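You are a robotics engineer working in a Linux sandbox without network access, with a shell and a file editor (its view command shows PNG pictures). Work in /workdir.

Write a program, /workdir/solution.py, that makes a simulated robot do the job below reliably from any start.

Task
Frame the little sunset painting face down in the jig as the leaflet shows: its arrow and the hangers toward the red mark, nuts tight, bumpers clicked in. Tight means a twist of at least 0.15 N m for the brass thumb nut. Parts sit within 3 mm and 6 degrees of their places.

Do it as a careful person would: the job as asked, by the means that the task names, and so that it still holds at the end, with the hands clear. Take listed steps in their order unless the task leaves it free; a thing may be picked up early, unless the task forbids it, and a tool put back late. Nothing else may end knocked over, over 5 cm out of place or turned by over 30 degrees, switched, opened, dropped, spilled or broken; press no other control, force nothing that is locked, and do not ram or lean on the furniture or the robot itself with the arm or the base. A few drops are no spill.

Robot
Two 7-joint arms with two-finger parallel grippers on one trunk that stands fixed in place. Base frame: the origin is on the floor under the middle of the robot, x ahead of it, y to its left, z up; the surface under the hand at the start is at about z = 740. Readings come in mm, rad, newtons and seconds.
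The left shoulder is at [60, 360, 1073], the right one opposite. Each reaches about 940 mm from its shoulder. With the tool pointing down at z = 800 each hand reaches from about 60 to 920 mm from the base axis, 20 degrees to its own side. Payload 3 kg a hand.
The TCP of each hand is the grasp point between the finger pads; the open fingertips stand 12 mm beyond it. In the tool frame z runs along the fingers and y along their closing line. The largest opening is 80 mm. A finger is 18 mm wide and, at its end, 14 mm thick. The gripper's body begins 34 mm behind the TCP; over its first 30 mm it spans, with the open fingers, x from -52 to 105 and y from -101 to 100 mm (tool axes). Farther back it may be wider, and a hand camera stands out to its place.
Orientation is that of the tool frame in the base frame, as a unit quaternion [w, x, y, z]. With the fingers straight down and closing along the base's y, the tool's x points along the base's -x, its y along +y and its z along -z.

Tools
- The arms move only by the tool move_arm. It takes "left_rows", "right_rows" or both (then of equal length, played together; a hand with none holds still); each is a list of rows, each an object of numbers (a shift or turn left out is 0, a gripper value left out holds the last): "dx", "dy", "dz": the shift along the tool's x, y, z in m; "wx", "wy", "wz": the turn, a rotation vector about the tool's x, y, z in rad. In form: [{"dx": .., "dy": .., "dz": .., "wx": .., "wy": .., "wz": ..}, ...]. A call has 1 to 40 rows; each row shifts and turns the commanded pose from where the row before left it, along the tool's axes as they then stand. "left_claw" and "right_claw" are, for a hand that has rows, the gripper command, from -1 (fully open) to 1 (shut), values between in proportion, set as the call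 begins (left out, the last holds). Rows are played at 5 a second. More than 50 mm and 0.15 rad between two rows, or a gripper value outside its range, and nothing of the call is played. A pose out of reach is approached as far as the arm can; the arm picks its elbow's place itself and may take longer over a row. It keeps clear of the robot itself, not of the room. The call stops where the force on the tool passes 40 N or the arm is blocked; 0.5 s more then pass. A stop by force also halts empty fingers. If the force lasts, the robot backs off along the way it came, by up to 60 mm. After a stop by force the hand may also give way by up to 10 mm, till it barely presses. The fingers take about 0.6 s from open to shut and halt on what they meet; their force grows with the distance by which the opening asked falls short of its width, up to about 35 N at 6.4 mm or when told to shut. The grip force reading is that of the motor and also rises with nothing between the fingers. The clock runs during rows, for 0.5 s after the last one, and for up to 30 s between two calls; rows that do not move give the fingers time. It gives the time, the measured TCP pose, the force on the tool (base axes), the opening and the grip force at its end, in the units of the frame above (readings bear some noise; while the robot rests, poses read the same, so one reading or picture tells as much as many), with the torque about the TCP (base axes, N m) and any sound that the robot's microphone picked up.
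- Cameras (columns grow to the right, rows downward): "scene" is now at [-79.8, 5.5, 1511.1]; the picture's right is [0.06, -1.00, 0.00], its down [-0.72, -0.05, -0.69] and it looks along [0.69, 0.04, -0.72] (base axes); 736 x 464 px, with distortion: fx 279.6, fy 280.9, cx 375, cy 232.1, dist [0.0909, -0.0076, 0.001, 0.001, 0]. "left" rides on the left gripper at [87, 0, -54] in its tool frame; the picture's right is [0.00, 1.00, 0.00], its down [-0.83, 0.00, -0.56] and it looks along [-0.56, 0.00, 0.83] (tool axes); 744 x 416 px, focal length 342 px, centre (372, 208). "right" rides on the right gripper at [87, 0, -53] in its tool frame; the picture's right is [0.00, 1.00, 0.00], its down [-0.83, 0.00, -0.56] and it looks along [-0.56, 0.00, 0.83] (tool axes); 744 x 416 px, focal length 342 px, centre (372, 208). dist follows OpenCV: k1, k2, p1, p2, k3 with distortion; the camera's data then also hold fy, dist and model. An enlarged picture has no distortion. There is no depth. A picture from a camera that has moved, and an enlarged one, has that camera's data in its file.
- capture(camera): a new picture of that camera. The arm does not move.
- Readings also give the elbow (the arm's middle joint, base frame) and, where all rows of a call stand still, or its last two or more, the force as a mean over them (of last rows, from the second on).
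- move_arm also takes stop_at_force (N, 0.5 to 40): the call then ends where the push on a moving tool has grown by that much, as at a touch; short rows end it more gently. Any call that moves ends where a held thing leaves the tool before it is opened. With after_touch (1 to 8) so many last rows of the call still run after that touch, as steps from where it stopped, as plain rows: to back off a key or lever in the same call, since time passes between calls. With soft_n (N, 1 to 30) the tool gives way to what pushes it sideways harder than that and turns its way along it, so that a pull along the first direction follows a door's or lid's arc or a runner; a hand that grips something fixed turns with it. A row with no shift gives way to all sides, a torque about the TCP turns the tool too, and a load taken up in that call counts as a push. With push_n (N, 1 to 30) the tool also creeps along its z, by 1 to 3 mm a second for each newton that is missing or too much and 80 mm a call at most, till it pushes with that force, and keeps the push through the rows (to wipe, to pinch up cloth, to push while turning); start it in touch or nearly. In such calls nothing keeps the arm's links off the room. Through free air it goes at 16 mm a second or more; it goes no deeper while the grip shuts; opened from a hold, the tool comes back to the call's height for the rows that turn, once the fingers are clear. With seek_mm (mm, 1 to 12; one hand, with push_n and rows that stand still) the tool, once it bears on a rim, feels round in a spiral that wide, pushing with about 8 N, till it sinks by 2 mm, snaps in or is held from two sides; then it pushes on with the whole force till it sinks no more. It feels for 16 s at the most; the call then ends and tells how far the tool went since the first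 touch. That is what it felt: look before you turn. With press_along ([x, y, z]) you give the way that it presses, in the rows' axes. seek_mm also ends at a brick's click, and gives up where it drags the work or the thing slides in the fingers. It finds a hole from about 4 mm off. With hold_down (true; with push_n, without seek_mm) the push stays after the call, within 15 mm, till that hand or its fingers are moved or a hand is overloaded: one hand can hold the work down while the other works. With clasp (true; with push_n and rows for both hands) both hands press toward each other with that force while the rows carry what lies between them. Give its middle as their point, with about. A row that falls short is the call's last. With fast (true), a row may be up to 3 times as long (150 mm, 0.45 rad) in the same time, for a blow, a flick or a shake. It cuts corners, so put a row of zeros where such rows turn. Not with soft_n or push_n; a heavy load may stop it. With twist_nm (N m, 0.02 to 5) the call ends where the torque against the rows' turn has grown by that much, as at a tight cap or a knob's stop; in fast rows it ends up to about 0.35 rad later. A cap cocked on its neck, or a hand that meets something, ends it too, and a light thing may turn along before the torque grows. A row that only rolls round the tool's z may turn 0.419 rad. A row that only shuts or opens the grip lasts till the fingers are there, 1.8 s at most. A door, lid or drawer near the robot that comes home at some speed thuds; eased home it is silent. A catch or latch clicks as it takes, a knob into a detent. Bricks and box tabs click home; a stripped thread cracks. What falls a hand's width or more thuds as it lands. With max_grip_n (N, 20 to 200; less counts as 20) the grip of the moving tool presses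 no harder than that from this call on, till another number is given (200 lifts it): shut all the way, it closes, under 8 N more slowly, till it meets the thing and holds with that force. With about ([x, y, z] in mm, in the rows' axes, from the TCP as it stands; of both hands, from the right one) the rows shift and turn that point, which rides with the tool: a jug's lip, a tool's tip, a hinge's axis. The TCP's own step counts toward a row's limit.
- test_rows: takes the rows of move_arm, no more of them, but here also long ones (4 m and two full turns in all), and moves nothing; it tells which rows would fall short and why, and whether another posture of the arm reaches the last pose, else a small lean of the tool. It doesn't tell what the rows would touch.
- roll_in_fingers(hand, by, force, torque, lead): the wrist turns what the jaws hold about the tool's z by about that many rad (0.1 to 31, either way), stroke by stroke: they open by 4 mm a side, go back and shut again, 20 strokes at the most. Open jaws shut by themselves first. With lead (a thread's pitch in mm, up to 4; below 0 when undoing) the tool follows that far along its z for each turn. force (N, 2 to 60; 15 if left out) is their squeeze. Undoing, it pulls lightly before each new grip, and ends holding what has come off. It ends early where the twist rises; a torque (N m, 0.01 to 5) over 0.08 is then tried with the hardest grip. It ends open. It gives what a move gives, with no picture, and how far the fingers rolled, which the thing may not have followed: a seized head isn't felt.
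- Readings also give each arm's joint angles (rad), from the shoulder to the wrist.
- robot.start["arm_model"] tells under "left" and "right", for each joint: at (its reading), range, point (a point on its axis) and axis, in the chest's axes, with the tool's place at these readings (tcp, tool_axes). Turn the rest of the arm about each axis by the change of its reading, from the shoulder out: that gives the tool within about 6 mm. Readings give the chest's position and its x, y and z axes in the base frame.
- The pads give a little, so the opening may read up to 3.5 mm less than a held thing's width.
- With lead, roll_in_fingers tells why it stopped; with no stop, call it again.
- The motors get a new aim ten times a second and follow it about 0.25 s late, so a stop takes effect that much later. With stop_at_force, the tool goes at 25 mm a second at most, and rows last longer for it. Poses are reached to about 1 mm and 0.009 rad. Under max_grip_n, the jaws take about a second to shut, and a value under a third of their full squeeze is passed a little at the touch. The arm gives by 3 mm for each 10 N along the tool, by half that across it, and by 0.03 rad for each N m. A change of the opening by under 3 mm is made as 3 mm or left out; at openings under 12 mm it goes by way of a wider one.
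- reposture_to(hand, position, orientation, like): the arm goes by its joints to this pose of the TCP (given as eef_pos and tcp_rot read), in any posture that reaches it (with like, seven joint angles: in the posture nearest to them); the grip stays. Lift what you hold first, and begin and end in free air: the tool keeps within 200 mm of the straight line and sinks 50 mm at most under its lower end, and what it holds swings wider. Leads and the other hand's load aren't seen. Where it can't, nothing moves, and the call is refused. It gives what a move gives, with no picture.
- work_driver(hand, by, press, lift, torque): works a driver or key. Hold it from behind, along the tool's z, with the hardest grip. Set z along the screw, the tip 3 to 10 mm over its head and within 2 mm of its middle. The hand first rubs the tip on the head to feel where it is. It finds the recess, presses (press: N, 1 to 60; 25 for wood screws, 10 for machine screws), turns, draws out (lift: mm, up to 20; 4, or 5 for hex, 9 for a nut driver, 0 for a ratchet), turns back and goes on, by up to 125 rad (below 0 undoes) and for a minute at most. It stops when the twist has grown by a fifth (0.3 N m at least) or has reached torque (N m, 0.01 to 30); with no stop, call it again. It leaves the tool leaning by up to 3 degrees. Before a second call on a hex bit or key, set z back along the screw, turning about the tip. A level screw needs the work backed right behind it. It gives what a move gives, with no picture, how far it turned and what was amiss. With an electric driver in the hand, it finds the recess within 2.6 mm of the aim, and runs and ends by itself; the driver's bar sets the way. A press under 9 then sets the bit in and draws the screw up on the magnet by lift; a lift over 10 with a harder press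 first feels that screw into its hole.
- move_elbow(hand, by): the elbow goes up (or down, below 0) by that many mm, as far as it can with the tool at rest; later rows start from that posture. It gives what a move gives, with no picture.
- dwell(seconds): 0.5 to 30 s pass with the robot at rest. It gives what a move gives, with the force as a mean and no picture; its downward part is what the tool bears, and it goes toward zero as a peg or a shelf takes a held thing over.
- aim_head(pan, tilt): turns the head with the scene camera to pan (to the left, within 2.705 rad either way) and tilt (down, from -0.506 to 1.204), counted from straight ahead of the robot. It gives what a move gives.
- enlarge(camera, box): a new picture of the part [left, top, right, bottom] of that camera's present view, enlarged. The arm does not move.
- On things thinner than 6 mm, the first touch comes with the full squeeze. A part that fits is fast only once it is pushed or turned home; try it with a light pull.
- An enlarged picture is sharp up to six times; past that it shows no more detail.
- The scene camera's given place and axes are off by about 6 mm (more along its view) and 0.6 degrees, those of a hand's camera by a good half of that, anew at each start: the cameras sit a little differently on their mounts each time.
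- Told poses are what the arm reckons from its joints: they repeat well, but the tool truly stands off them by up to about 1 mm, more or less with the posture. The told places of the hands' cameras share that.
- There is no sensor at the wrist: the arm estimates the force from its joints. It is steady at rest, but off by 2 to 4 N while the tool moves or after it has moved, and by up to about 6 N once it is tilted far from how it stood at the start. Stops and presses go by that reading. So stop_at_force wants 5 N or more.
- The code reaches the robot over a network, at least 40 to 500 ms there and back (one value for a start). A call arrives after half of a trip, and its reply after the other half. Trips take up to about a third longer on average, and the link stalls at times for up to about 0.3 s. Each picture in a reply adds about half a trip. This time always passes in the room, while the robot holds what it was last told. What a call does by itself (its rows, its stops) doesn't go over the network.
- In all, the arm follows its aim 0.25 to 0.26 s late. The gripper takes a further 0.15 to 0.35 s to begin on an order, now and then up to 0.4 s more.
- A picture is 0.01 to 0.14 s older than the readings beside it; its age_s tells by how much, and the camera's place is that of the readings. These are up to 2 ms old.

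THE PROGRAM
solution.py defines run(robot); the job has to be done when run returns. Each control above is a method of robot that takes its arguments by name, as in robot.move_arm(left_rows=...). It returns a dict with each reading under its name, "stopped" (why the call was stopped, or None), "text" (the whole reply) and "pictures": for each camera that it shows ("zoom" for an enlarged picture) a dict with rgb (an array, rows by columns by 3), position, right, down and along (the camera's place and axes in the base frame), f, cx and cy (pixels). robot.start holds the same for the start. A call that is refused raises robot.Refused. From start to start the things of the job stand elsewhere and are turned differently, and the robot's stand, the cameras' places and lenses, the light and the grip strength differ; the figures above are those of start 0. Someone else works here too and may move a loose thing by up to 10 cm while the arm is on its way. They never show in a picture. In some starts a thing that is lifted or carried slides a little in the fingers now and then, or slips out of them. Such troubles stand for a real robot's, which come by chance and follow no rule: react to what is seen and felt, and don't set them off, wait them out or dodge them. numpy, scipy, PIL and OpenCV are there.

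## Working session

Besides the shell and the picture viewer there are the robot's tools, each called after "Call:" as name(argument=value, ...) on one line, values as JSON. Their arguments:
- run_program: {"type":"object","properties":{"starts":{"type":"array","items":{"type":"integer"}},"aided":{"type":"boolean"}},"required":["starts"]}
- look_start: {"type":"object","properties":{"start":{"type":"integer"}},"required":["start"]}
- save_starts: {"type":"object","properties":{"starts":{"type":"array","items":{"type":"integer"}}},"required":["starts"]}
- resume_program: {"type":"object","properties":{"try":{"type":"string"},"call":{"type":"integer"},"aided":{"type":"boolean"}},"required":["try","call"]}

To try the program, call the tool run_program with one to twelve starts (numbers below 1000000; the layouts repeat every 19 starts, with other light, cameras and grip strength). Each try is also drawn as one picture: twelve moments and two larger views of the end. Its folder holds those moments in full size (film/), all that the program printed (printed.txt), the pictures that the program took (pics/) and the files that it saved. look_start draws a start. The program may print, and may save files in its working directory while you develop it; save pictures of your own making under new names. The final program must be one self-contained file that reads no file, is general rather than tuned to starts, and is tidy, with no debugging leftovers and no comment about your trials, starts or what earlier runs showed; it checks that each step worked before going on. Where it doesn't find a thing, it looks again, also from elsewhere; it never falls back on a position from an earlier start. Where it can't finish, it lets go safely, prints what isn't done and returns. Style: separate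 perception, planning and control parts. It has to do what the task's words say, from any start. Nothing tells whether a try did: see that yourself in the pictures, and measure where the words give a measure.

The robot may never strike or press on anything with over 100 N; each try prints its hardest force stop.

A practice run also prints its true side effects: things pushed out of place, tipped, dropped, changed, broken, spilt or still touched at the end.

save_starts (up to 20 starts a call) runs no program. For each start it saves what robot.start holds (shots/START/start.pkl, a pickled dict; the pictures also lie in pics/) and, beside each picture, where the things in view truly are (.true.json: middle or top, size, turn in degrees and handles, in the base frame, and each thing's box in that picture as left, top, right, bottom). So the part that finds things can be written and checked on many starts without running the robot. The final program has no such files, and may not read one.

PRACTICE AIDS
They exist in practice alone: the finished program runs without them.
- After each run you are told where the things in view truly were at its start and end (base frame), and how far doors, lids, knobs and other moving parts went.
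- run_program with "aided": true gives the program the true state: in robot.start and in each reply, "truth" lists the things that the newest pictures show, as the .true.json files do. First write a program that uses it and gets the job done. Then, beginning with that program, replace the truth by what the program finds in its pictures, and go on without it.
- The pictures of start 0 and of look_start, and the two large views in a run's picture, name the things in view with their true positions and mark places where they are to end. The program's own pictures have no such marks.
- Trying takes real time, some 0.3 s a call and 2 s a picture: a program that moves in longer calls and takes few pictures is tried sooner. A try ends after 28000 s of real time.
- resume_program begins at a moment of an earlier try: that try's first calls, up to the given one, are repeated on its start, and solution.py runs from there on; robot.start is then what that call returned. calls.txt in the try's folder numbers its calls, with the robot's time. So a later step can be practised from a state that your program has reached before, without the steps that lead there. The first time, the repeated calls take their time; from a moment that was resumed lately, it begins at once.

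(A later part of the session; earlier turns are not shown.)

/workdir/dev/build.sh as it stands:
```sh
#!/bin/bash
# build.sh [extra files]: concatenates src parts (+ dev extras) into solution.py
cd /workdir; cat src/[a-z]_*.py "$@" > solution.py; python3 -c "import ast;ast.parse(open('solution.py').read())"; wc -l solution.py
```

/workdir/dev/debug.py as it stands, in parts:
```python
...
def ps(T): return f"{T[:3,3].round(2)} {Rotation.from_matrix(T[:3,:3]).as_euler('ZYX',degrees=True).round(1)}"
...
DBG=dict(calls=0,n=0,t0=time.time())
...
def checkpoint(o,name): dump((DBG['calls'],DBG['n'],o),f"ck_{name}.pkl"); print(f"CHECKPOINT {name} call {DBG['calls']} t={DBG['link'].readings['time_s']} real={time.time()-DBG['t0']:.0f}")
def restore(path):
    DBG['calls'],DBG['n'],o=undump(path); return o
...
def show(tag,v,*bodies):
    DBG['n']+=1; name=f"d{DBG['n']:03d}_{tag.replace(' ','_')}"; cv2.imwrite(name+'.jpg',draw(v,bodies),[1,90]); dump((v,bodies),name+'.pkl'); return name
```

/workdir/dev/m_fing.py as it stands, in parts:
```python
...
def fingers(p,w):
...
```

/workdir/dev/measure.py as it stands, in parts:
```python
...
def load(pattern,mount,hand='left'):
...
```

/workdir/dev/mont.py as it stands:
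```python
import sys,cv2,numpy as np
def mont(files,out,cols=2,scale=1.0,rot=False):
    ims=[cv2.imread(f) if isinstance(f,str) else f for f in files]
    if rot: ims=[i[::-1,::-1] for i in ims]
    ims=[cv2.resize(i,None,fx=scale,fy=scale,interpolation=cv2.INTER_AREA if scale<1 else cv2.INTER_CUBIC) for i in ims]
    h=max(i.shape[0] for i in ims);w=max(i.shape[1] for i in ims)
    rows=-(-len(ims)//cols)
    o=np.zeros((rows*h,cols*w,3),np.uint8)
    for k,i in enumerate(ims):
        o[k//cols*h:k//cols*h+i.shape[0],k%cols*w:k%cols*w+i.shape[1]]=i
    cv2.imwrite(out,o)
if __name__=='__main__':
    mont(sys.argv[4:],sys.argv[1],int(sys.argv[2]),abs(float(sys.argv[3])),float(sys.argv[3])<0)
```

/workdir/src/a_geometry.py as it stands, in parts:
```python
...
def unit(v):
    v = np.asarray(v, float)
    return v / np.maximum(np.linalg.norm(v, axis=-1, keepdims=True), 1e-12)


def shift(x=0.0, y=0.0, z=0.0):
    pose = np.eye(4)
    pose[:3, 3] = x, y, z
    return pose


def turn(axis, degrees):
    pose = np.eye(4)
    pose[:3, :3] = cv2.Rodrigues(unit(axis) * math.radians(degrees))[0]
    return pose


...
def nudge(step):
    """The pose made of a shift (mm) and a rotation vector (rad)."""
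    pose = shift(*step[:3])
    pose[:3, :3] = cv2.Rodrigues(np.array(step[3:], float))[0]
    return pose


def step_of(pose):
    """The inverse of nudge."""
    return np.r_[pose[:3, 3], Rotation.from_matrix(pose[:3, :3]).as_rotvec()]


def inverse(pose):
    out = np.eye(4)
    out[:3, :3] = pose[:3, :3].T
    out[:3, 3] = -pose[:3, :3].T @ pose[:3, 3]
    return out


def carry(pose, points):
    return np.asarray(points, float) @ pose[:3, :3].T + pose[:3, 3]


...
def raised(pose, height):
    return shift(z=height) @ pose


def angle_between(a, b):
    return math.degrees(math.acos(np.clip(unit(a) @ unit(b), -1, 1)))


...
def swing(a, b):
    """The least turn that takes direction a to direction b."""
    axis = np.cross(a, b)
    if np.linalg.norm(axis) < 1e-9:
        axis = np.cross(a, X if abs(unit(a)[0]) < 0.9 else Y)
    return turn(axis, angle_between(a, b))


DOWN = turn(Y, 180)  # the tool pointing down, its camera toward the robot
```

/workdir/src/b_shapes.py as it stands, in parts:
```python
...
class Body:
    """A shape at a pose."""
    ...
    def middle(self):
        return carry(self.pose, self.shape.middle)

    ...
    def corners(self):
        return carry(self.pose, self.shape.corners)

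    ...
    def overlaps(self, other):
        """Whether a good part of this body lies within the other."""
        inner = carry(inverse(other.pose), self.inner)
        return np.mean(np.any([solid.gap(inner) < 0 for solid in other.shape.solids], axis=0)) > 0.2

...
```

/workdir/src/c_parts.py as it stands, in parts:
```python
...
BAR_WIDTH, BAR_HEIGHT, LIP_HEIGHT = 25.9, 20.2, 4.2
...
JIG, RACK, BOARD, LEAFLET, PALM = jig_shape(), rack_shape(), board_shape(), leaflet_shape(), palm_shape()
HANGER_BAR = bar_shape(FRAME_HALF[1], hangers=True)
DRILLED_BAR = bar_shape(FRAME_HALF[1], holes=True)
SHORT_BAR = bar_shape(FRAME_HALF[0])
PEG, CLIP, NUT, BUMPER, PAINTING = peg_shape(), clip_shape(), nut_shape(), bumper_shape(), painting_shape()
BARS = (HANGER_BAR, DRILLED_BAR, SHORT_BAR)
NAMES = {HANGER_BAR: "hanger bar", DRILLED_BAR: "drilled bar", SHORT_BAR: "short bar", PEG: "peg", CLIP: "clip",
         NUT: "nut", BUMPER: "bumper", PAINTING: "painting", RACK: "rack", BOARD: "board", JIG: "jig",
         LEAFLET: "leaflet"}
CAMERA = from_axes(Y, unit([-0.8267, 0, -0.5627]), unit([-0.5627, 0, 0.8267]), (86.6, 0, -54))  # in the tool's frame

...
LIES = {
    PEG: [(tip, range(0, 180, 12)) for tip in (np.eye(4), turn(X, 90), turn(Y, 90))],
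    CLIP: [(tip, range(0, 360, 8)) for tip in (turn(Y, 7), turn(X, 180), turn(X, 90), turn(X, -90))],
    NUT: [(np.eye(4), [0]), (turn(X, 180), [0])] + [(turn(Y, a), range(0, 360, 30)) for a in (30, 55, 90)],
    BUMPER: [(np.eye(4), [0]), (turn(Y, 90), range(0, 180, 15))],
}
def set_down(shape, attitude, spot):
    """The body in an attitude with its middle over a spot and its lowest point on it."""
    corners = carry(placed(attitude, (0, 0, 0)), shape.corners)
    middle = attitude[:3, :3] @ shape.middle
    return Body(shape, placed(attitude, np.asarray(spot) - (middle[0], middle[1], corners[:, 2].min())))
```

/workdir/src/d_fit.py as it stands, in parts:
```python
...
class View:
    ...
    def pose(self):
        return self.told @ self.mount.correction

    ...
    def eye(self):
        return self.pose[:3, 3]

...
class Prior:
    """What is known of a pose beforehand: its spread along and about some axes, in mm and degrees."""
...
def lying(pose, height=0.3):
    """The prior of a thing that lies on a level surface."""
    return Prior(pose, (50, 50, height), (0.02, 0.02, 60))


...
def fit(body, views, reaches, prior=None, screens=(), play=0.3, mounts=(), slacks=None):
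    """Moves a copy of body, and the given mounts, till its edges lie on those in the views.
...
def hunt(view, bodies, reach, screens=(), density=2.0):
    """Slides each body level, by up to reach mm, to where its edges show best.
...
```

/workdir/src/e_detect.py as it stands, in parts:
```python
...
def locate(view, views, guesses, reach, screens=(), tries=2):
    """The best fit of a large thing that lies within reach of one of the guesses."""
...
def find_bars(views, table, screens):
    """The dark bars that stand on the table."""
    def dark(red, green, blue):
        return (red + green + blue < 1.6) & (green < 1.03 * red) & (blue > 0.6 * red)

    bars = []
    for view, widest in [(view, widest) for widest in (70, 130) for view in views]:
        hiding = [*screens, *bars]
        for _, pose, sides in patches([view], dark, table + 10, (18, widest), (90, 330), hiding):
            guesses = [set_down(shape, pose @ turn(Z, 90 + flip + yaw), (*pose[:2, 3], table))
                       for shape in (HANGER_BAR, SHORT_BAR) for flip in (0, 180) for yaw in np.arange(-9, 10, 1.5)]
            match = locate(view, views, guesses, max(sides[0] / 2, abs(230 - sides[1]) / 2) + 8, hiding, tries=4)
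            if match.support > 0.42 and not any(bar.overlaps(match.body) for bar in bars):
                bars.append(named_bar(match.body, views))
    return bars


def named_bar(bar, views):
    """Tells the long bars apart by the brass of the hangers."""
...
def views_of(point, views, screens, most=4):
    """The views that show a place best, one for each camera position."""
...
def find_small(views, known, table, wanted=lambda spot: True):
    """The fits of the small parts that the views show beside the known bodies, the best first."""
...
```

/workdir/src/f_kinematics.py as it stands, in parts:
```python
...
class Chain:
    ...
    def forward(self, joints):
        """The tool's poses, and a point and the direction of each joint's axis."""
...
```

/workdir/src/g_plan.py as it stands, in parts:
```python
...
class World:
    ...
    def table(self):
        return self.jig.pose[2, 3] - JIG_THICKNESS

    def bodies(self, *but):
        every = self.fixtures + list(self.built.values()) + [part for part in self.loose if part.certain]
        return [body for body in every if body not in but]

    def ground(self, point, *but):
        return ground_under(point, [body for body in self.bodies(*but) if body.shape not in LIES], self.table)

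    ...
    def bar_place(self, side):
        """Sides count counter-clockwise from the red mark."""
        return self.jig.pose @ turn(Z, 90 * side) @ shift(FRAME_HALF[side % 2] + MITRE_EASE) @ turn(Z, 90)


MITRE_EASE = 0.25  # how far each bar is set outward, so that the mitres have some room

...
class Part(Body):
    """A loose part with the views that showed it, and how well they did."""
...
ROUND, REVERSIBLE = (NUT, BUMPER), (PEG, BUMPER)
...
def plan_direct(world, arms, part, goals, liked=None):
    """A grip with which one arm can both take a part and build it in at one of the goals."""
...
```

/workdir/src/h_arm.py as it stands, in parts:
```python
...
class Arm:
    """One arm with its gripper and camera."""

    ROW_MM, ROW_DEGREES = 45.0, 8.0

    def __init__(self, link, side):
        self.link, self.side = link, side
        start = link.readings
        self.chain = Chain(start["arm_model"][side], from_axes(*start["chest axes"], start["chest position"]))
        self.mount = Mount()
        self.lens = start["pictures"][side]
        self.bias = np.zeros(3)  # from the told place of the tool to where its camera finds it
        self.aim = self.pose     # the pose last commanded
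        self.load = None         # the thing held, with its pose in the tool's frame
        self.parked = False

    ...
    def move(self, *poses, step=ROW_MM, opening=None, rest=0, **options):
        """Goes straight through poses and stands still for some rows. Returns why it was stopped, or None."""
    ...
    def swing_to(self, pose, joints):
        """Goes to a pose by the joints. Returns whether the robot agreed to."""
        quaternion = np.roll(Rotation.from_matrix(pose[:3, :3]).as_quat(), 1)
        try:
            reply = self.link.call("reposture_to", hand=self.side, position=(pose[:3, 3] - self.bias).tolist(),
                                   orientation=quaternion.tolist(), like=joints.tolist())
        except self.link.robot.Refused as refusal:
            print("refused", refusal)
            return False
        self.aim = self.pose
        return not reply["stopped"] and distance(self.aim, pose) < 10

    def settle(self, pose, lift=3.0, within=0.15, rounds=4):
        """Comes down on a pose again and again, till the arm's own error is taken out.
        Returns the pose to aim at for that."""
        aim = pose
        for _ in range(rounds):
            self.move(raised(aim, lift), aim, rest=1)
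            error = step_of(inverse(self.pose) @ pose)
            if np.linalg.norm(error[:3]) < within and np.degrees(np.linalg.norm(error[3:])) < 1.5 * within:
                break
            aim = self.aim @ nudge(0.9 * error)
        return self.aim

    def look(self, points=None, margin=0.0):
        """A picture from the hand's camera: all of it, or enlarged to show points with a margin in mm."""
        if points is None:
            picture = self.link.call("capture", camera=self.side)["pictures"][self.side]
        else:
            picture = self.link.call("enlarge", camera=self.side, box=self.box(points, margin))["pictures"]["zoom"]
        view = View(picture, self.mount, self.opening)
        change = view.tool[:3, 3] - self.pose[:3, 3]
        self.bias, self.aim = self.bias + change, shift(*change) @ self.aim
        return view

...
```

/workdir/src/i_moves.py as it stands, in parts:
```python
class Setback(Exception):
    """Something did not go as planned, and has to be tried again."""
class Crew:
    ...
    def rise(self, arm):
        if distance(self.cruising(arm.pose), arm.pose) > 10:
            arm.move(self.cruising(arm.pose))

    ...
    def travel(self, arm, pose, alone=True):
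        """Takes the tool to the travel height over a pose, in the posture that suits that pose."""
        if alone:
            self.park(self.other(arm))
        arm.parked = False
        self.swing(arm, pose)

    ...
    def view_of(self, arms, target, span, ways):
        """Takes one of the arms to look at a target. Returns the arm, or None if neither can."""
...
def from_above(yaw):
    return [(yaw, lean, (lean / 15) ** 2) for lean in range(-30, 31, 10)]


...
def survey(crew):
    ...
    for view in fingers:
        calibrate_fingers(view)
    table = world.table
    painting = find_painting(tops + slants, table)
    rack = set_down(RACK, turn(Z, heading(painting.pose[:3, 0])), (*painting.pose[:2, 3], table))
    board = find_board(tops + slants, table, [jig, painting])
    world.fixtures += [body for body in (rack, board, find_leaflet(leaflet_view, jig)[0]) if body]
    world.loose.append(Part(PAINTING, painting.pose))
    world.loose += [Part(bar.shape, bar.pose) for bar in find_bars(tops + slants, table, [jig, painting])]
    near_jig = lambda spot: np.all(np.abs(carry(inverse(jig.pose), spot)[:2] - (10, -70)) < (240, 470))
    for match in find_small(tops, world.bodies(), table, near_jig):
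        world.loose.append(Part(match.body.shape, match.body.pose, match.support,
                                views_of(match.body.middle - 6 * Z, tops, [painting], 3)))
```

View /tmp/m.jpg

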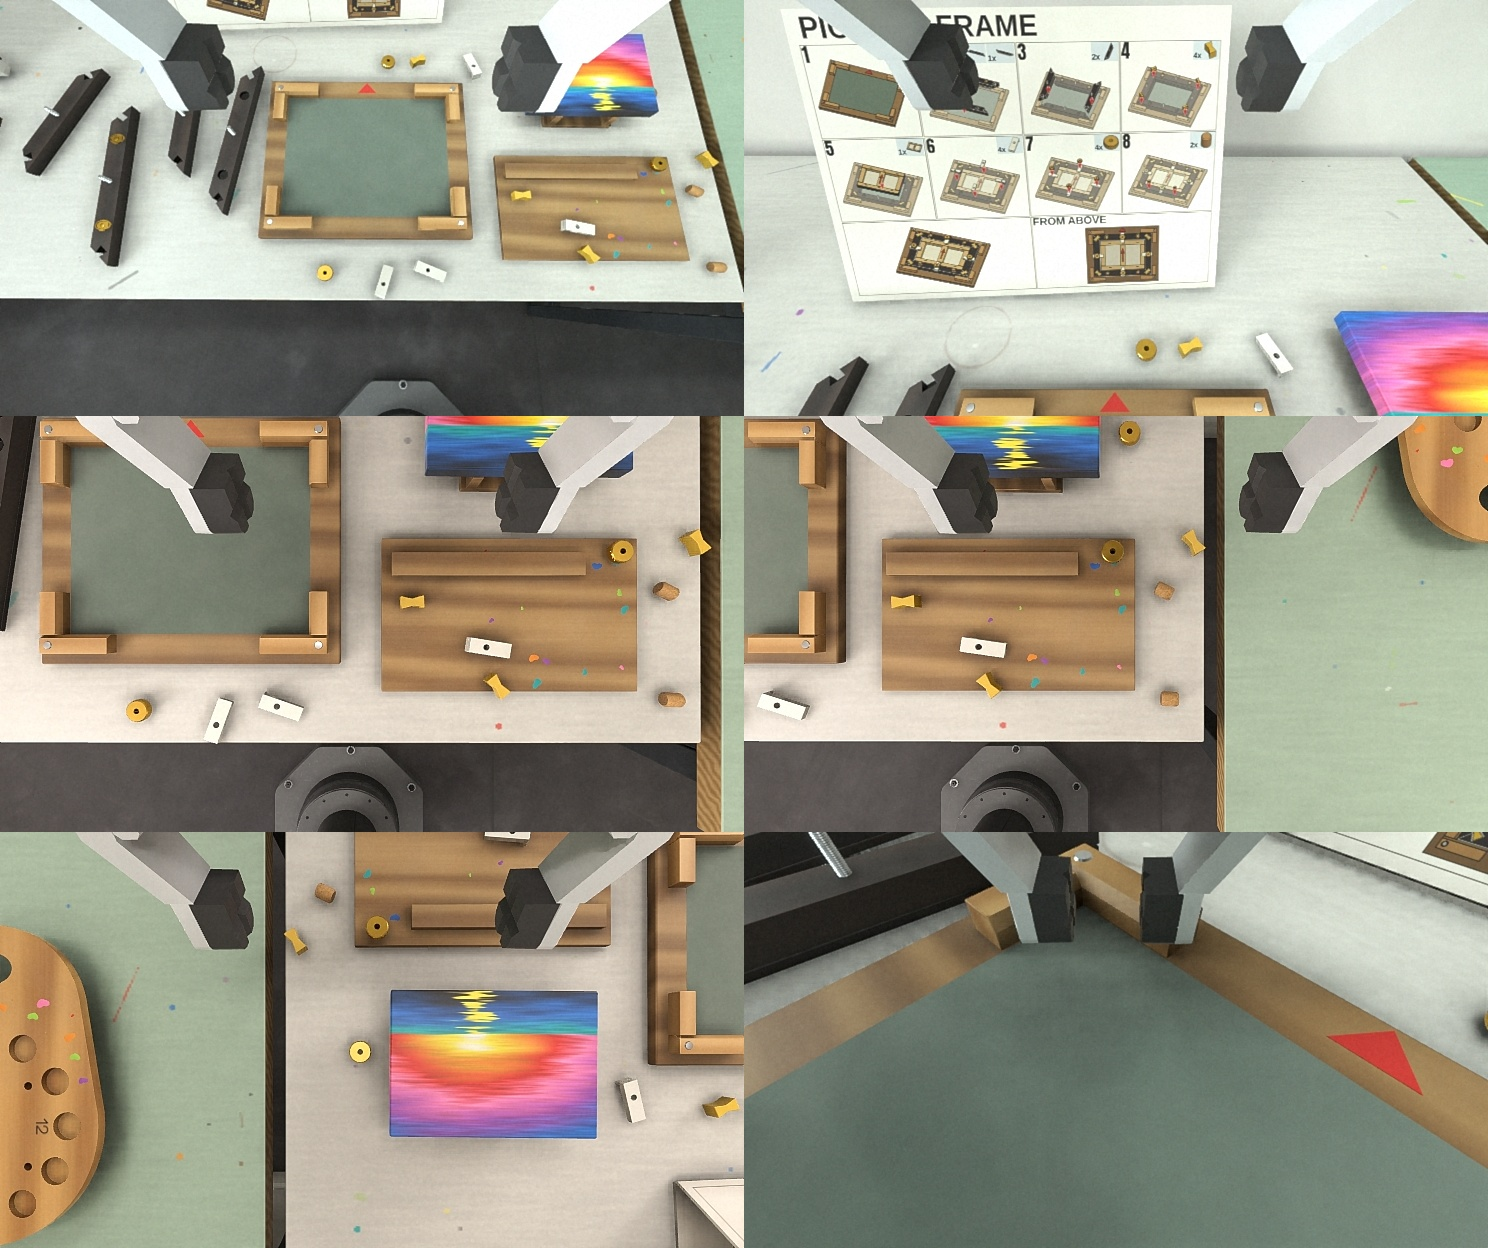

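```bash
cd /workdir; cat >> dev/debug.py <<'E'
def resume(robot,path):
    DBG['robot']=robot; o=restore('/workdir/runs/'+path); crew=o if isinstance(o,Crew) else o.crew
    crew.link.readings.update(robot.start); DBG['link']=crew.link; return o
E
cat > dev/x2.py <<'E'
def run(robot):
    crew=resume(robot,'012_start2/ck_survey.pkl'); w=crew.world
    rng=np.random.default_rng(0)
    for arm,(x,y,yaw) in ((crew.left,(70,-90,-45)),(crew.right,(-60,-80,100))):
        T=w.jig.pose@shift(x,y,50)@turn(Z,yaw)@DOWN
        crew.travel(arm,T); arm.move(T,rest=2,opening=20)
        _,pts,axs=arm.chain.forward(arm.joints); J=np.c_[np.cross(axs[0],T[:3,3]-pts[0]),axs[0]].T
        d=np.array([1,1,1,1,4,4,5])*1e-3; P=np.linalg.pinv(J/np.array([300,300,300,1,1,1])[:,None])
        best=max((np.array((1,)+s) for s in itertools.product((-1,1),repeat=6)),key=lambda s:np.min(np.abs(P@(J@(d*s)/np.array([300,300,300,1,1,1])))/d))
        t=J@(d*best); t=np.r_[T[:3,:3].T@t[:3],T[:3,:3].T@t[3:]]; print('twist',t*K)
        for name,amp,ratio,n in (('none',0,1,0),('a',3,.8,12),('b',5,.87,20),('c',2,.85,10)):
            out=[]
            for k in range(4):
                away=T@nudge(np.r_[rng.normal(0,4,3),rng.normal(0,.03,3)])
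                arm.move(away,T,*[T@nudge(t*amp*(-ratio)**i) for i in range(n)],T,rest=1)
                out.append(step_of(inverse(T)@arm.pose)*K)
            print(name,np.mean(out,0),np.std(out,0))
        crew.rise(arm)
E
dev/build.sh dev/debug.py dev/x2.py
```

```text
1566 solution.py
```

Call:
resume_program(try="012_start2", call=46)

```text
start 2: the program ran to its end; ended at 197 s after 40 calls; force stops 0; side effects: none; picture: runs/013_start2/film.png
truly, at the start (base frame, mm): hanger frame bar middle [630.0, 457.0, 760.0], turned 2.0 degrees; drilled frame bar middle [703.0, 296.0, 760.0], turned -8.0 degrees; short frame bar middle [732.0, 371.0, 760.0], turned -1.0 degrees; short frame bar middle [732.0, 552.0, 760.0], turned -23.0 degrees; yellow bow-tie peg middle [836.0, 27.0, 746.0], turned 113.0 degrees; white canvas clip middle [830.0, -59.0, 743.0], turned -72.0 degrees; yellow bow-tie peg middle [535.0, -190.0, 754.0], turned 39.0 degrees; white canvas clip middle [499.0, 80.0, 743.0], turned -108.0 degrees; yellow bow-tie peg middle [673.0, -387.0, 746.0], turned 33.0 degrees; white canvas clip middle [512.0, 19.0, 743.0], turned 159.0 degrees; yellow bow-tie peg middle [615.0, -109.0, 754.0], turned 93.0 degrees; white canvas clip middle [571.0, -183.0, 751.0], turned 171.0 degrees; little sunset painting middle [791.0, -208.0, 780.0], turned -91.0 degrees; brass thumb nut middle [509.0, 158.0, 745.0], turned -74.0 degrees; brass thumb nut middle [833.0, 72.0, 745.0], turned 10.0 degrees; brass thumb nut middle [663.0, -308.0, 753.0], turned -166.0 degrees
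truly, at the end (base frame, mm): hanger frame bar middle [630.0, 457.0, 760.0], turned 2.0 degrees; drilled frame bar middle [703.0, 296.0, 760.0], turned -8.0 degrees; short frame bar middle [732.0, 371.0, 760.0], turned -1.0 degrees; short frame bar middle [732.0, 552.0, 760.0], turned -23.0 degrees; yellow bow-tie peg middle [836.0, 27.0, 746.0], turned 113.0 degrees; white canvas clip middle [830.0, -59.0, 743.0], turned -72.0 degrees; yellow bow-tie peg middle [535.0, -190.0, 754.0], turned 39.0 degrees; white canvas clip middle [499.0, 80.0, 743.0], turned -108.0 degrees; yellow bow-tie peg middle [673.0, -387.0, 746.0], turned 33.0 degrees; white canvas clip middle [512.0, 19.0, 743.0], turned 159.0 degrees; yellow bow-tie peg middle [615.0, -109.0, 754.0], turned 93.0 degrees; white canvas clip middle [571.0, -183.0, 751.0], turned 171.0 degrees; little sunset painting middle [791.0, -208.0, 780.0], turned -91.0 degrees; brass thumb nut middle [509.0, 158.0, 745.0], turned -74.0 degrees; brass thumb nut middle [833.0, 72.0, 745.0], turned 10.0 degrees; brass thumb nut middle [663.0, -308.0, 753.0], turned -166.0 degrees
twist [-0.61  0.52 -0.64 -0.3  -0.15  0.45]
none [ 0.63  0.28 -0.2  -0.19 -0.08  0.05] [0.31 0.18 0.31 0.14 0.11 0.05]
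a [ 0.87  0.39  0.12 -0.12  0.01  0.03] [0.43 0.09 0.22 0.09 0.1  0.12]
b [ 1.62  0.04  0.32 -0.   -0.   -0.04] [0.2  0.13 0.05 0.06 0.08 0.09]
c [ 2.22 -0.17 -0.08  0.01  0.02 -0.04] [0.18 0.14 0.29 0.04 0.1  0.09]
twist [ 0.59  0.43  0.67 -0.12  0.28 -0.47]
none [ 0.3   0.44 -0.72  0.21  0.02 -0.15] [0.14 0.17 0.13 0.2  0.1  0.21]
a [ 0.64  0.27 -0.32  0.05  0.05 -0.15] [0.1  0.13 0.15 0.07 0.09 0.07]
b [ 1.03  0.34 -0.3   0.15  0.04 -0.21] [0.11 0.41 0.2  0.06 0.05 0.09]
c [ 1.34  0.78 -0.3   0.22 -0.02 -0.09] [0.06 0.16 0.14 0.04 0.12 0.11]
```

```bash
cd /workdir; python3 - <<'E'
import re
s=open('src/h_arm.py').read()
a=s.index('    def settle(self'); b=s.index('    def look(self')
s=s[:a]+'''    def settle(self, pose, within=0.25, rounds=4):
        """Goes to a pose as exactly as it can. A dying wiggle frees the joints from their friction."""
        _, points, axes = self.chain.forward(self.joints)
        slopes = np.c_[np.cross(axes[0], self.pose[:3, 3] - points[0]) / 300, axes[0]].T
        swings = np.array(list(itertools.product((-1, 1), repeat=7))) * self.STICKING
        own = swings @ (np.linalg.pinv(slopes) @ slopes)
        twist = slopes @ own[np.argmax(np.min(np.abs(own) / self.STICKING, axis=1))]
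        twist = (twist.reshape(2, 3) * [[300], [1]] @ pose[:3, :3]).ravel()
        aim = pose @ inverse(self.pose) @ self.aim if self.settled else pose
        for _ in range(rounds):
            self.move(aim, *(aim @ nudge(twist * 2.5 * (-0.8) ** k) for k in range(10)), aim, rest=1)
            error = step_of(inverse(self.pose) @ pose)
            if np.linalg.norm((pose[:3, :3] @ error[:3])[:2]) < within and np.linalg.norm(error[3:]) < within / 50:
                break
            aim = self.aim @ nudge(error * (1, 1, 1, 0.6, 0.6, 0.6))
        self.settled = True

    def lower(self, depth, **options):
        """Goes straight down from where the tool was last told to be."""
        return self.move(raised(self.aim, -depth), **options)

'''+s[b:]
s=s.replace('''            print("refused", refusal)\n''','').replace(' as refusal:',':')
s=s.replace('''    ROW_MM, ROW_DEGREES = 45.0, 8.0
''','''    ROW_MM, ROW_DEGREES = 45.0, 8.0
    STICKING = np.array([1, 1, 1, 1, 4, 4, 5]) * 1e-3  # about how far each joint lags by friction, in rad
    settled = False
''')
s=s.replace('''        self.aim = self.pose
        return not reply''','''        self.aim, self.settled = self.pose, False
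        return not reply''')
open('src/h_arm.py','w').write(s)
E
cat > src/j_skills.py <<'E'


def resting(body, ground):
    """The body lying flat on the ground in the way nearest to its pose, or None if it is far from any."""
    up = body.pose[2, :3]
    if body.shape in ROUND:
        ups = [Z, -Z, unit(up * (1, 1, 0) + 1e-9)]
    else:
        ups = [turn(Y, 7)[2, :3], -Z, Y, -Y] if body.shape is CLIP else [*np.eye(3), *-np.eye(3)]
    nearest = max(ups, key=lambda other: other @ up)
    flat = set_down(body.shape, body.pose @ swing(nearest, up), (*body.middle[:2], ground))
    return flat if angle_between(nearest, up) < 12 and abs(flat.middle[2] - body.middle[2]) < 3 else None


def examine(world, arm, part):
    """Looks closely at a loose part and brings its pose up to date. Returns whether it is where it was."""
    view = arm.look(part.corners, 14)
    screens = [body for body in world.bodies(part) if body.shape not in (JIG, BOARD, LEAFLET)]
    if part.shape in BARS:
        match = locate(view, [view], [part], 6, screens)
    else:
        match = fit(hunt(view, [part], 4, screens)[0][1], [view], (2, 1.5, 1, 0.7), Prior(part.pose, (5, 5, 1), (4, 4, 15)), screens)
        flat = resting(match.body, world.ground(match.body.middle, part))
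        if flat:
            match = fit(flat, [view], (1.5, 1, 0.7, 0.5), lying(flat.pose), screens)
    note("examine", view, match, part.pose)
    if match.support < 0.5:
        return False
    part.pose, part.support = match.body.pose, match.support
    return True


def take(crew, arm, part, grip, opening):
    """Picks a part up and lifts it clear."""
    world = crew.world
    crew.travel(arm, part.pose @ grip.tool)
    arm.move(rest=1, opening=opening)
    for height in (40, 0):
        if not examine(world, arm, part):
            raise Setback(f"the {NAMES[part.shape]} is not where it was")
        tool = part.pose @ grip.tool
        if height:
            arm.move(raised(tool, height), rest=2)
    error = inverse(raised(arm.pose, tool[2, 3] - arm.pose[2, 3])) @ tool
    aim = raised(arm.aim, tool[2, 3] - arm.pose[2, 3]) @ error
    if arm.move(raised(aim, 25), aim, step=10, stop_at_force=12):
        raise Setback("something is in the fingers' way")
    offset = (inverse(arm.pose) @ tool)[:3, 3] * (1, 0, 1)
    arm.move(rest=1, opening=0)
    say("closed", arm.opening, grip.width, offset)
    if abs(arm.opening + 1 - grip.width) > 3:
        raise Setback("the fingers missed")
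    world.loose.remove(part)
    arm.load = Body(part.shape, shift(*offset) @ inverse(grip.tool))
    arm.lower(-40, step=20, rest=1)
    check_load(arm, arm.look(carry(arm.pose, arm.load.corners), 6))


def check_load(arm, view, screens=()):
    """Finds how the held part truly sits in the fingers."""
    guess = Body(arm.load.shape, view.tool @ arm.load.pose)
    prior = Prior(guess.pose, (1.5, 0.3, 0.7), (1, 4, 1), view.tool[:3, :3])
    match = fit(guess, [view], (2, 1.5, 1, 0.7, 0.5, 0.4), prior, screens, play=0.01)
    note("load", view, match, guess.pose)
    arm.load = Body(guess.shape, inverse(view.tool) @ match.body.pose)


def sighted(view, body, screens, turnable=0.3):
    """A known body as it shows from the present posture of an arm."""
    prior = Prior(body.pose, (1.5, 1.5, 0.6), (0.1, 0.1, turnable))
    match = fit(body, [view], (2.5, 2, 1.5, 1, 0.7, 0.5), prior, screens, play=0.01)
    note("sighted", view, match, body.pose)
    return match


def seat_bar(crew, arm, side, goal):
    world = crew.world
    crew.travel(arm, goal @ inverse(arm.load.pose))
    arm.move(raised(goal, 35) @ inverse(arm.load.pose), rest=2)
    view = arm.look()
    check_load(arm, view)
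    jig = sighted(view, world.jig, [Body(arm.load.shape, view.tool @ arm.load.pose), *world.bodies(world.jig)]).body
    local = jig.pose @ inverse(world.jig.pose)
    tool = local @ goal @ inverse(arm.load.pose)
    arm.move(raised(tool, 25))
    arm.settle(raised(tool, 24))
    say("settled", step_of(inverse(local @ raised(goal, 24)) @ arm.pose @ arm.load.pose) * K)
    stopped = arm.lower(arm.pose[2, 3] - tool[2, 3] + 1.5, step=3, stop_at_force=10)
    say("down", stopped, step_of(inverse(local @ goal) @ arm.pose @ arm.load.pose) * K, arm.force)
    arm.move(arm.aim @ shift(*inverse(arm.aim)[:3, :3] @ goal[:3, 1] * -2), step=1, rest=1)
    say("out", step_of(inverse(local @ goal) @ arm.pose @ arm.load.pose) * K, arm.force)
    bar = Body(arm.load.shape, inverse(local) @ goal)
    arm.move(rest=1, opening=BAR_WIDTH + 10)
    arm.load = None
    arm.lower(-45, step=15, rest=2)
    view = arm.look()
    jig = sighted(view, world.jig, [bar, *world.bodies(world.jig)]).body
    seen = sighted(view, Body(bar.shape, jig.pose @ inverse(world.jig.pose) @ goal), world.bodies(), 1.0).body
    world.built["bar", side] = Body(bar.shape, world.jig.pose @ inverse(jig.pose) @ seen.pose)
    say("result", step_of(inverse(goal) @ world.built["bar", side].pose) * K)
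E
cat >> dev/debug.py <<'E'
def say(*a): print(*[(x[:34] if isinstance(x,str) else x) for x in a])
def note(tag,v,m,ref):
    n=show(tag+'_'+NAMES[m.body.shape],v,m.body)
    if DBG.get('verbose',1): print(f"  {n} s={m.support:.2f}",step_of(inverse(ref)@m.body.pose)*K)
E
cat > dev/x3.py <<'E'
def run(robot):
    crew=resume(robot,'012_start2/ck_survey.pkl'); w=crew.world
    for shape,sides in ((HANGER_BAR,(0,)),(DRILLED_BAR,(2,)),(SHORT_BAR,(1,3)),(SHORT_BAR,(1,3))):
        part=[p for p in w.loose if p.shape is shape][0]
        plan=plan_direct(w,crew.arms,part,{s:w.bar_place(s) for s in sides if ('bar',s) not in w.built})
        print(NAMES[shape],plan.arm.side,ps(plan.grip.tool),plan.place)
        take(crew,plan.arm,part,plan.grip,plan.opening)
        seat_bar(crew,plan.arm,plan.place,plan.goal)
    checkpoint(crew,'bars')
E
sed -i 's/^MITRE_EASE = 0.25/MITRE_EASE = 0.6/' src/g_plan.py
dev/build.sh dev/debug.py dev/x3.py
```

```text
1671 solution.py
```

Call:
resume_program(try="012_start2", call=46)

```text
start 2: the program crashed; ended at 150 s after 52 calls; force stops 0; side effects: none; picture: runs/014_start2/film.png
truly, at the start (base frame, mm): hanger frame bar middle [630.0, 457.0, 760.0], turned 2.0 degrees; drilled frame bar middle [703.0, 296.0, 760.0], turned -8.0 degrees; short frame bar middle [732.0, 371.0, 760.0], turned -1.0 degrees; short frame bar middle [732.0, 552.0, 760.0], turned -23.0 degrees; yellow bow-tie peg middle [836.0, 27.0, 746.0], turned 113.0 degrees; white canvas clip middle [830.0, -59.0, 743.0], turned -72.0 degrees; yellow bow-tie peg middle [535.0, -190.0, 754.0], turned 39.0 degrees; white canvas clip middle [499.0, 80.0, 743.0], turned -108.0 degrees; yellow bow-tie peg middle [673.0, -387.0, 746.0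], turned 33.0 degrees; white canvas clip middle [512.0, 19.0, 743.0], turned 159.0 degrees; yellow bow-tie peg middle [615.0, -109.0, 754.0], turned 93.0 degrees; white canvas clip middle [571.0, -183.0, 751.0], turned 171.0 degrees; little sunset painting middle [791.0, -208.0, 780.0], turned -91.0 degrees; brass thumb nut middle [509.0, 158.0, 745.0], turned -74.0 degrees; brass thumb nut middle [833.0, 72.0, 745.0], turned 10.0 degrees; brass thumb nut middle [663.0, -308.0, 753.0], turned -166.0 degrees
truly, at the end (base frame, mm): hanger frame bar middle [750.0, 106.0, 772.0], turned 90.0 degrees; drilled frame bar middle [601.0, 104.0, 772.0], turned -90.0 degrees; short frame bar middle [732.0, 371.0, 760.0], turned -1.0 degrees; short frame bar middle [691.0, 596.0, 760.0], turned -23.0 degrees; yellow bow-tie peg middle [836.0, 27.0, 746.0], turned 113.0 degrees; white canvas clip middle [830.0, -59.0, 743.0], turned -72.0 degrees; yellow bow-tie peg middle [535.0, -190.0, 754.0], turned 39.0 degrees; white canvas clip middle [499.0, 80.0, 743.0], turned -108.0 degrees; yellow bow-tie peg middle [673.0, -387.0, 746.0], turned 33.0 degrees; white canvas clip middle [512.0, 19.0, 743.0], turned 159.0 degrees; yellow bow-tie peg middle [615.0, -109.0, 754.0], turned 93.0 degrees; white canvas clip middle [571.0, -183.0, 751.0], turned 171.0 degrees; little sunset painting middle [791.0, -208.0, 780.0], turned -91.0 degrees; brass thumb nut middle [509.0, 158.0, 745.0], turned -74.0 degrees; brass thumb nut middle [833.0, 72.0, 745.0], turned 10.0 degrees; brass thumb nut middle [663.0, -308.0, 753.0], turned -166.0 degrees
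hanger bar left [ 0.   12.95 17.5 ] [ -0.   0. 180.] 0
  d001_examine_hanger_bar s=0.87 [ 1.03 -0.23  0.61 -0.   -0.   -0.04]
  d002_examine_hanger_bar s=0.87 [-0.29  0.29 -0.07 -0.   -0.   -0.01]
closed 25.6 25.9 [-0.13 -0.    0.2 ]
  d003_load_hanger_bar s=0.94 [-0.75 -0.04  0.24 -0.45  0.18  0.03]
  d004_load_hanger_bar s=0.95 [-0.3  -0.22 -0.18 -0.37 -0.31  0.13]
  d005_sighted_jig s=0.84 [-0.46 -0.16  0.56  0.01  0.05  0.06]
settled [-0.11 -0.   -0.03 -0.06  0.07  0.22]
down None [ 0.01  0.15  0.39 -0.14 -0.01  0.22] [ 0.2 -3.1  3.6]
out [ 0.04 -0.82  0.37 -0.06  0.07  0.06] [-3.2 -1.2  6.3]
  d006_sighted_jig s=0.85 [-0.17 -0.2   0.46  0.02  0.1   0.  ]
  d007_sighted_hanger_bar s=0.84 [ 0.76 -0.25  0.76 -0.04 -0.05  0.05]
result [ 0.76 -0.25  0.76 -0.04 -0.05  0.05]
drilled bar left [-0.   12.95 17.5 ] [180.   0. 180.] 2
  d008_examine_drilled_bar s=0.91 [-0.07 -0.26  0.31 -0.    0.01  0.01]
  d009_examine_drilled_bar s=0.88 [ 0.13  0.02 -0.05 -0.    0.01 -0.01]
closed 25.6 25.9 [ 0.23 -0.   -0.17]
  d010_load_drilled_bar s=0.83 [-0.87 -0.48  0.93 -1.52  0.48 -0.09]
  d011_load_drilled_bar s=0.84 [ 0.09 -0.13  0.27 -0.82 -0.17  0.1 ]
  d012_sighted_jig s=0.83 [ 0.1  -0.24  0.22  0.03 -0.11 -0.08]
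settled [-0.09 -0.08 -0.25  0.05  0.01  0.21]
down None [-0.54  0.13  2.29 -0.11  0.18  0.13] [-2.2  1.5  8.3]
out [-0.38 -0.08  2.21  0.21  0.01  0.21] [1.3 1.1 8. ]
  d013_sighted_jig s=0.83 [ 0.27 -0.15  0.19 -0.06  0.08 -0.06]
  d014_sighted_drilled_bar s=0.89 [ 0.15  0.1   0.83 -0.07 -0.02  0.24]
result [ 0.15  0.1   0.83 -0.07 -0.02  0.24]
short bar left [-0.   12.95 17.5 ] [180.   0. 180.] 1
  d015_examine_short_bar s=0.88 [ 0.48  0.42  0.22 -0.    0.    0.11]
  d016_examine_short_bar s=0.26 [-8.05 -1.27 -0.98  0.    0.   -0.13]
Traceback (most recent call last):
  File "solution.py", line 1669, in run
    take(crew,plan.arm,part,plan.grip,plan.opening)
    ~~~~^^^^^^^^^^^^^^^^^^^^^^^^^^^^^^^^^^^^^^^^^^^
  File "solution.py", line 1560, in take
    raise Setback(f"the {NAMES[part.shape]} is not where it was")
<run_path>.Setback: the short bar is not where it was
```

```bash
cd /workdir/runs/014_start2; python3 ../../dev/mont.py /tmp/m.jpg 2 1 d002*.jpg d003*.jpg d005*.jpg d010*.jpg d011*.jpg d014*.jpg
```

```text
(no output)
```

View /tmp/m.jpg

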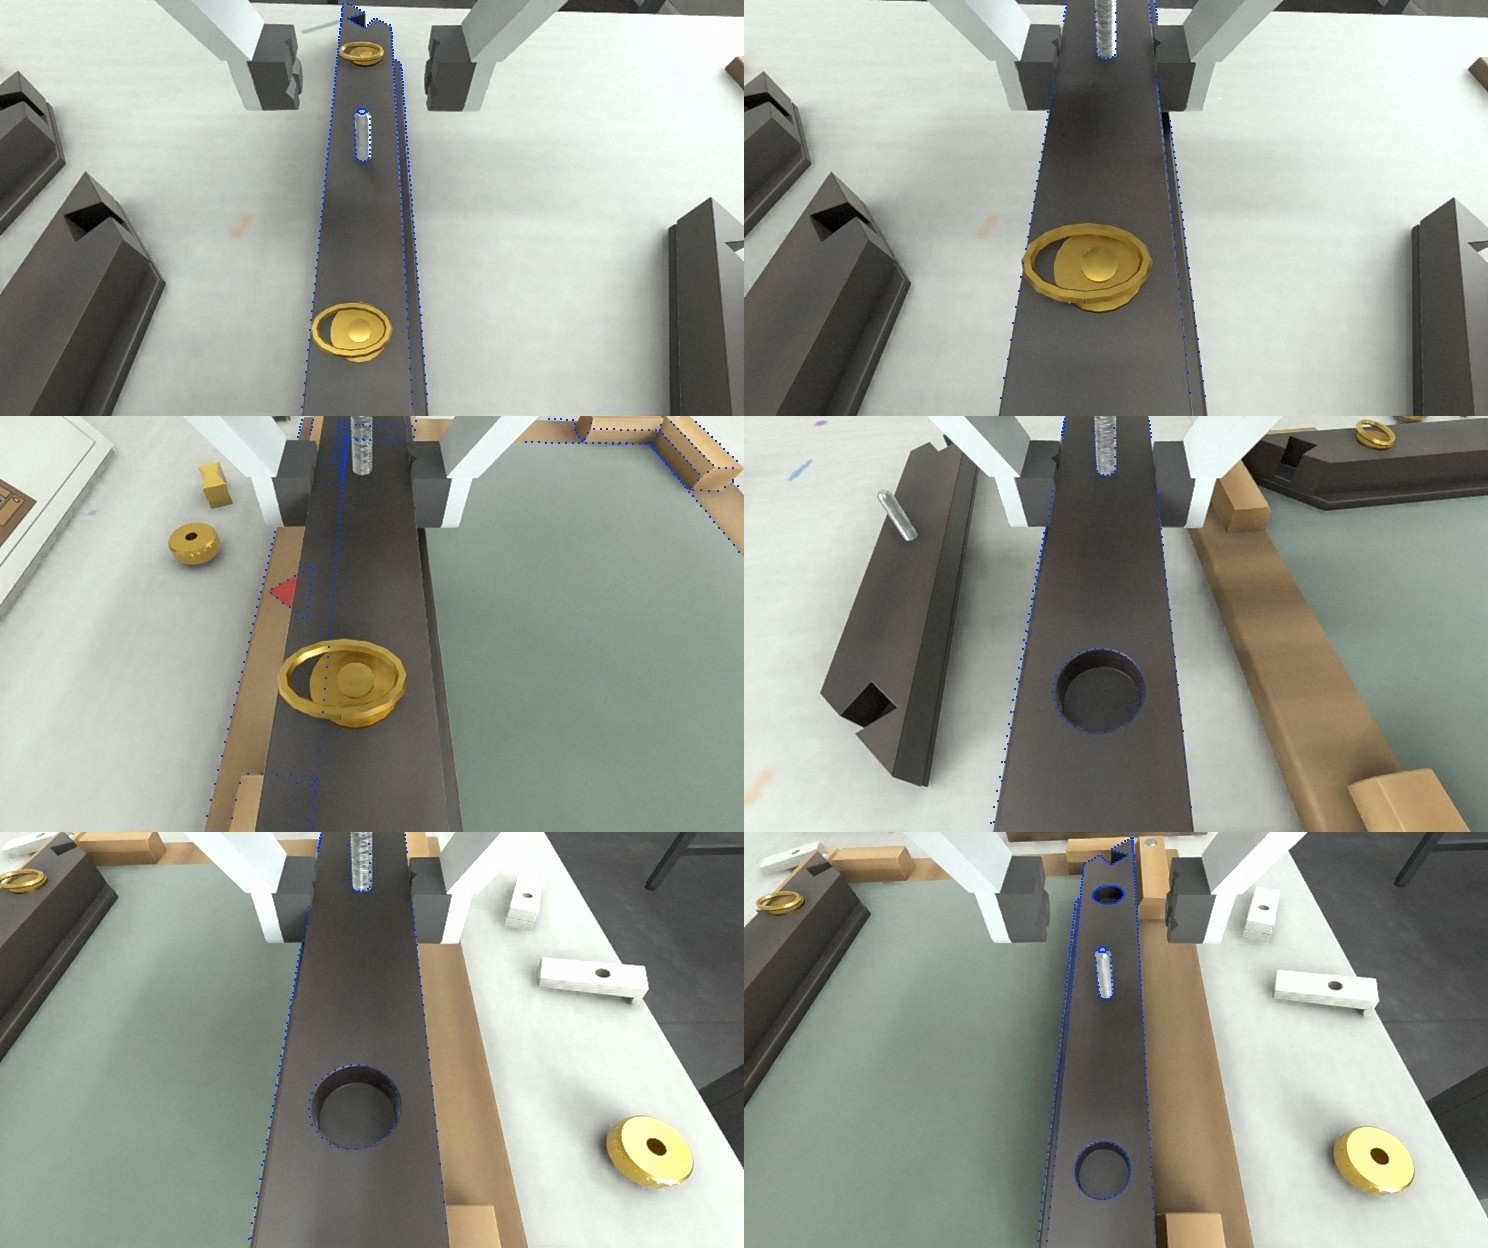

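```bash
cd /workdir; python3 - <<'E'
s=open('src/e_detect.py').read()
s=s.replace('''    """The dark bars that stand on the table."""''','''    """The fits of the dark bars that stand on the table, the best first."""''')
s=s.replace('''        hiding = [*screens, *bars]
''','''        hiding = [*screens, *(bar.body for bar in bars)]
''')
s=s.replace('''            if match.support > 0.42 and not any(bar.overlaps(match.body) for bar in bars):
                bars.append(named_bar(match.body, views))
    return bars
''','''            if match.support > 0.42 and not any(match.body.overlaps(body) for body in hiding):
                match.body = named_bar(match.body, views)
                bars.append(match)
    return sorted(bars, key=lambda match: -match.support)
''')
open('src/e_detect.py','w').write(s)
s=open('src/c_parts.py').read()
s=s.replace('''CAMERA = from_axes''','''KIT = {HANGER_BAR: 1, DRILLED_BAR: 1, SHORT_BAR: 2, PEG: 4, PAINTING: 1, CLIP: 4, NUT: 4, BUMPER: 2}
CAMERA = from_axes''')
open('src/c_parts.py','w').write(s)
s=open('src/g_plan.py').read()
s=s.replace('''    def ground(self''','''    def screens(self, *but):
        """The bodies that may hide a part."""
        return [body for body in self.bodies(*but) if body.shape not in (JIG, BOARD, LEAFLET)]

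    def missing(self, shape):
        return KIT[shape] - sum(body.shape is shape for body in self.bodies())

    def ground(self''')
open('src/g_plan.py','w').write(s)
s=open('src/j_skills.py').read()
s=s.replace("screens = [body for body in world.bodies(part) if body.shape not in (JIG, BOARD, LEAFLET)]","screens = world.screens(part)")
s=s.replace("Prior(guess.pose, (1.5, 0.3, 0.7), (1, 4, 1), view.tool[:3, :3])","Prior(guess.pose, (1.5, 0.15, 0.5), (0.1, 3, 0.3), view.tool[:3, :3])")
s+='''

def take_stock(world, views, wanted):
    """Brings the list of loose parts up to date at the places that are wanted."""
    for part in [part for part in world.loose if wanted(part.middle)]:
        screens = world.screens(part)
        showing = views_of(part.middle + 0.3 * Z * np.ptp(part.corners[:, 2]), views, screens)
        if not part.certain or showing and fit(part, showing, (2, 1.5, 1), Prior(part.pose, (2, 2, 1), (2, 2, 4)), screens).support < 0.45:
            world.loose.remove(part)
    if any(world.missing(shape) for shape in BARS):
        for match in find_bars(views, world.table, [body for body in world.bodies() if body.shape is not LEAFLET]):
            if world.missing(match.body.shape) > 0:
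                world.loose.append(Part(match.body.shape, match.body.pose, max(match.support, 0.6)))
    if any(world.missing(shape) > 0 for shape in LIES):
        for match in find_small(views, world.bodies(), world.table, wanted):
            world.loose.append(Part(match.body.shape, match.body.pose, match.support,
                                    views_of(match.body.middle - 6 * Z, views, world.screens(), 3)))


def rescan(crew, point):
    """Looks over the surroundings of a point again."""
    views = []
    for yaw in (0, 180):
        arm = crew.view_of(crew.arms, np.r_[point[:2], crew.world.table], 330, from_above(yaw))
        if arm:
            arm.move(rest=1, opening=80)
            views.append(arm.look())
    take_stock(crew.world, views, lambda spot: np.linalg.norm((spot - point)[:2]) < 160)


def fetch(crew, shape, goals):
    w = crew.world
    for attempt in range(4):
        part, plan = next((part, plan) for part in w.loose if part.shape is shape and part.certain
                          for plan in [plan_direct(w, crew.arms, part, goals)] if plan)
        say(NAMES[shape], plan.arm.side, plan.place, part.middle, step_of(plan.grip.tool) * K)
        try:
            take(crew, plan.arm, part, plan.grip, plan.opening)
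            return plan
        except Setback as setback:
            say(str(setback))
            plan.arm.move(rest=1, opening=plan.opening)
            crew.rise(plan.arm)
            rescan(crew, part.middle)
'''
open('src/j_skills.py','w').write(s)
s=open('src/i_moves.py').read()
a=s.index("    world.loose += [Part(bar.shape")
s=s[:a]+'''    take_stock(world, tops + slants, lambda spot: np.all(np.abs(carry(inverse(jig.pose), spot)[:2] - (10, -70)) < (240, 470)))
'''
open('src/i_moves.py','w').write(s)
E
cat > dev/x3.py <<'E'
def run(robot):
    crew=resume(robot,'012_start2/ck_survey.pkl'); w=crew.world; DBG['verbose']=0
    for shape,sides in ((HANGER_BAR,(0,)),(DRILLED_BAR,(2,)),(SHORT_BAR,(1,3)),(SHORT_BAR,(1,3))):
        plan=fetch(crew,shape,{s:w.bar_place(s) for s in sides if ('bar',s) not in w.built})
        seat_bar(crew,plan.arm,plan.place,plan.goal)
    checkpoint(crew,'bars')
E
dev/build.sh dev/debug.py dev/x3.py
```

```text
1715 solution.py
```

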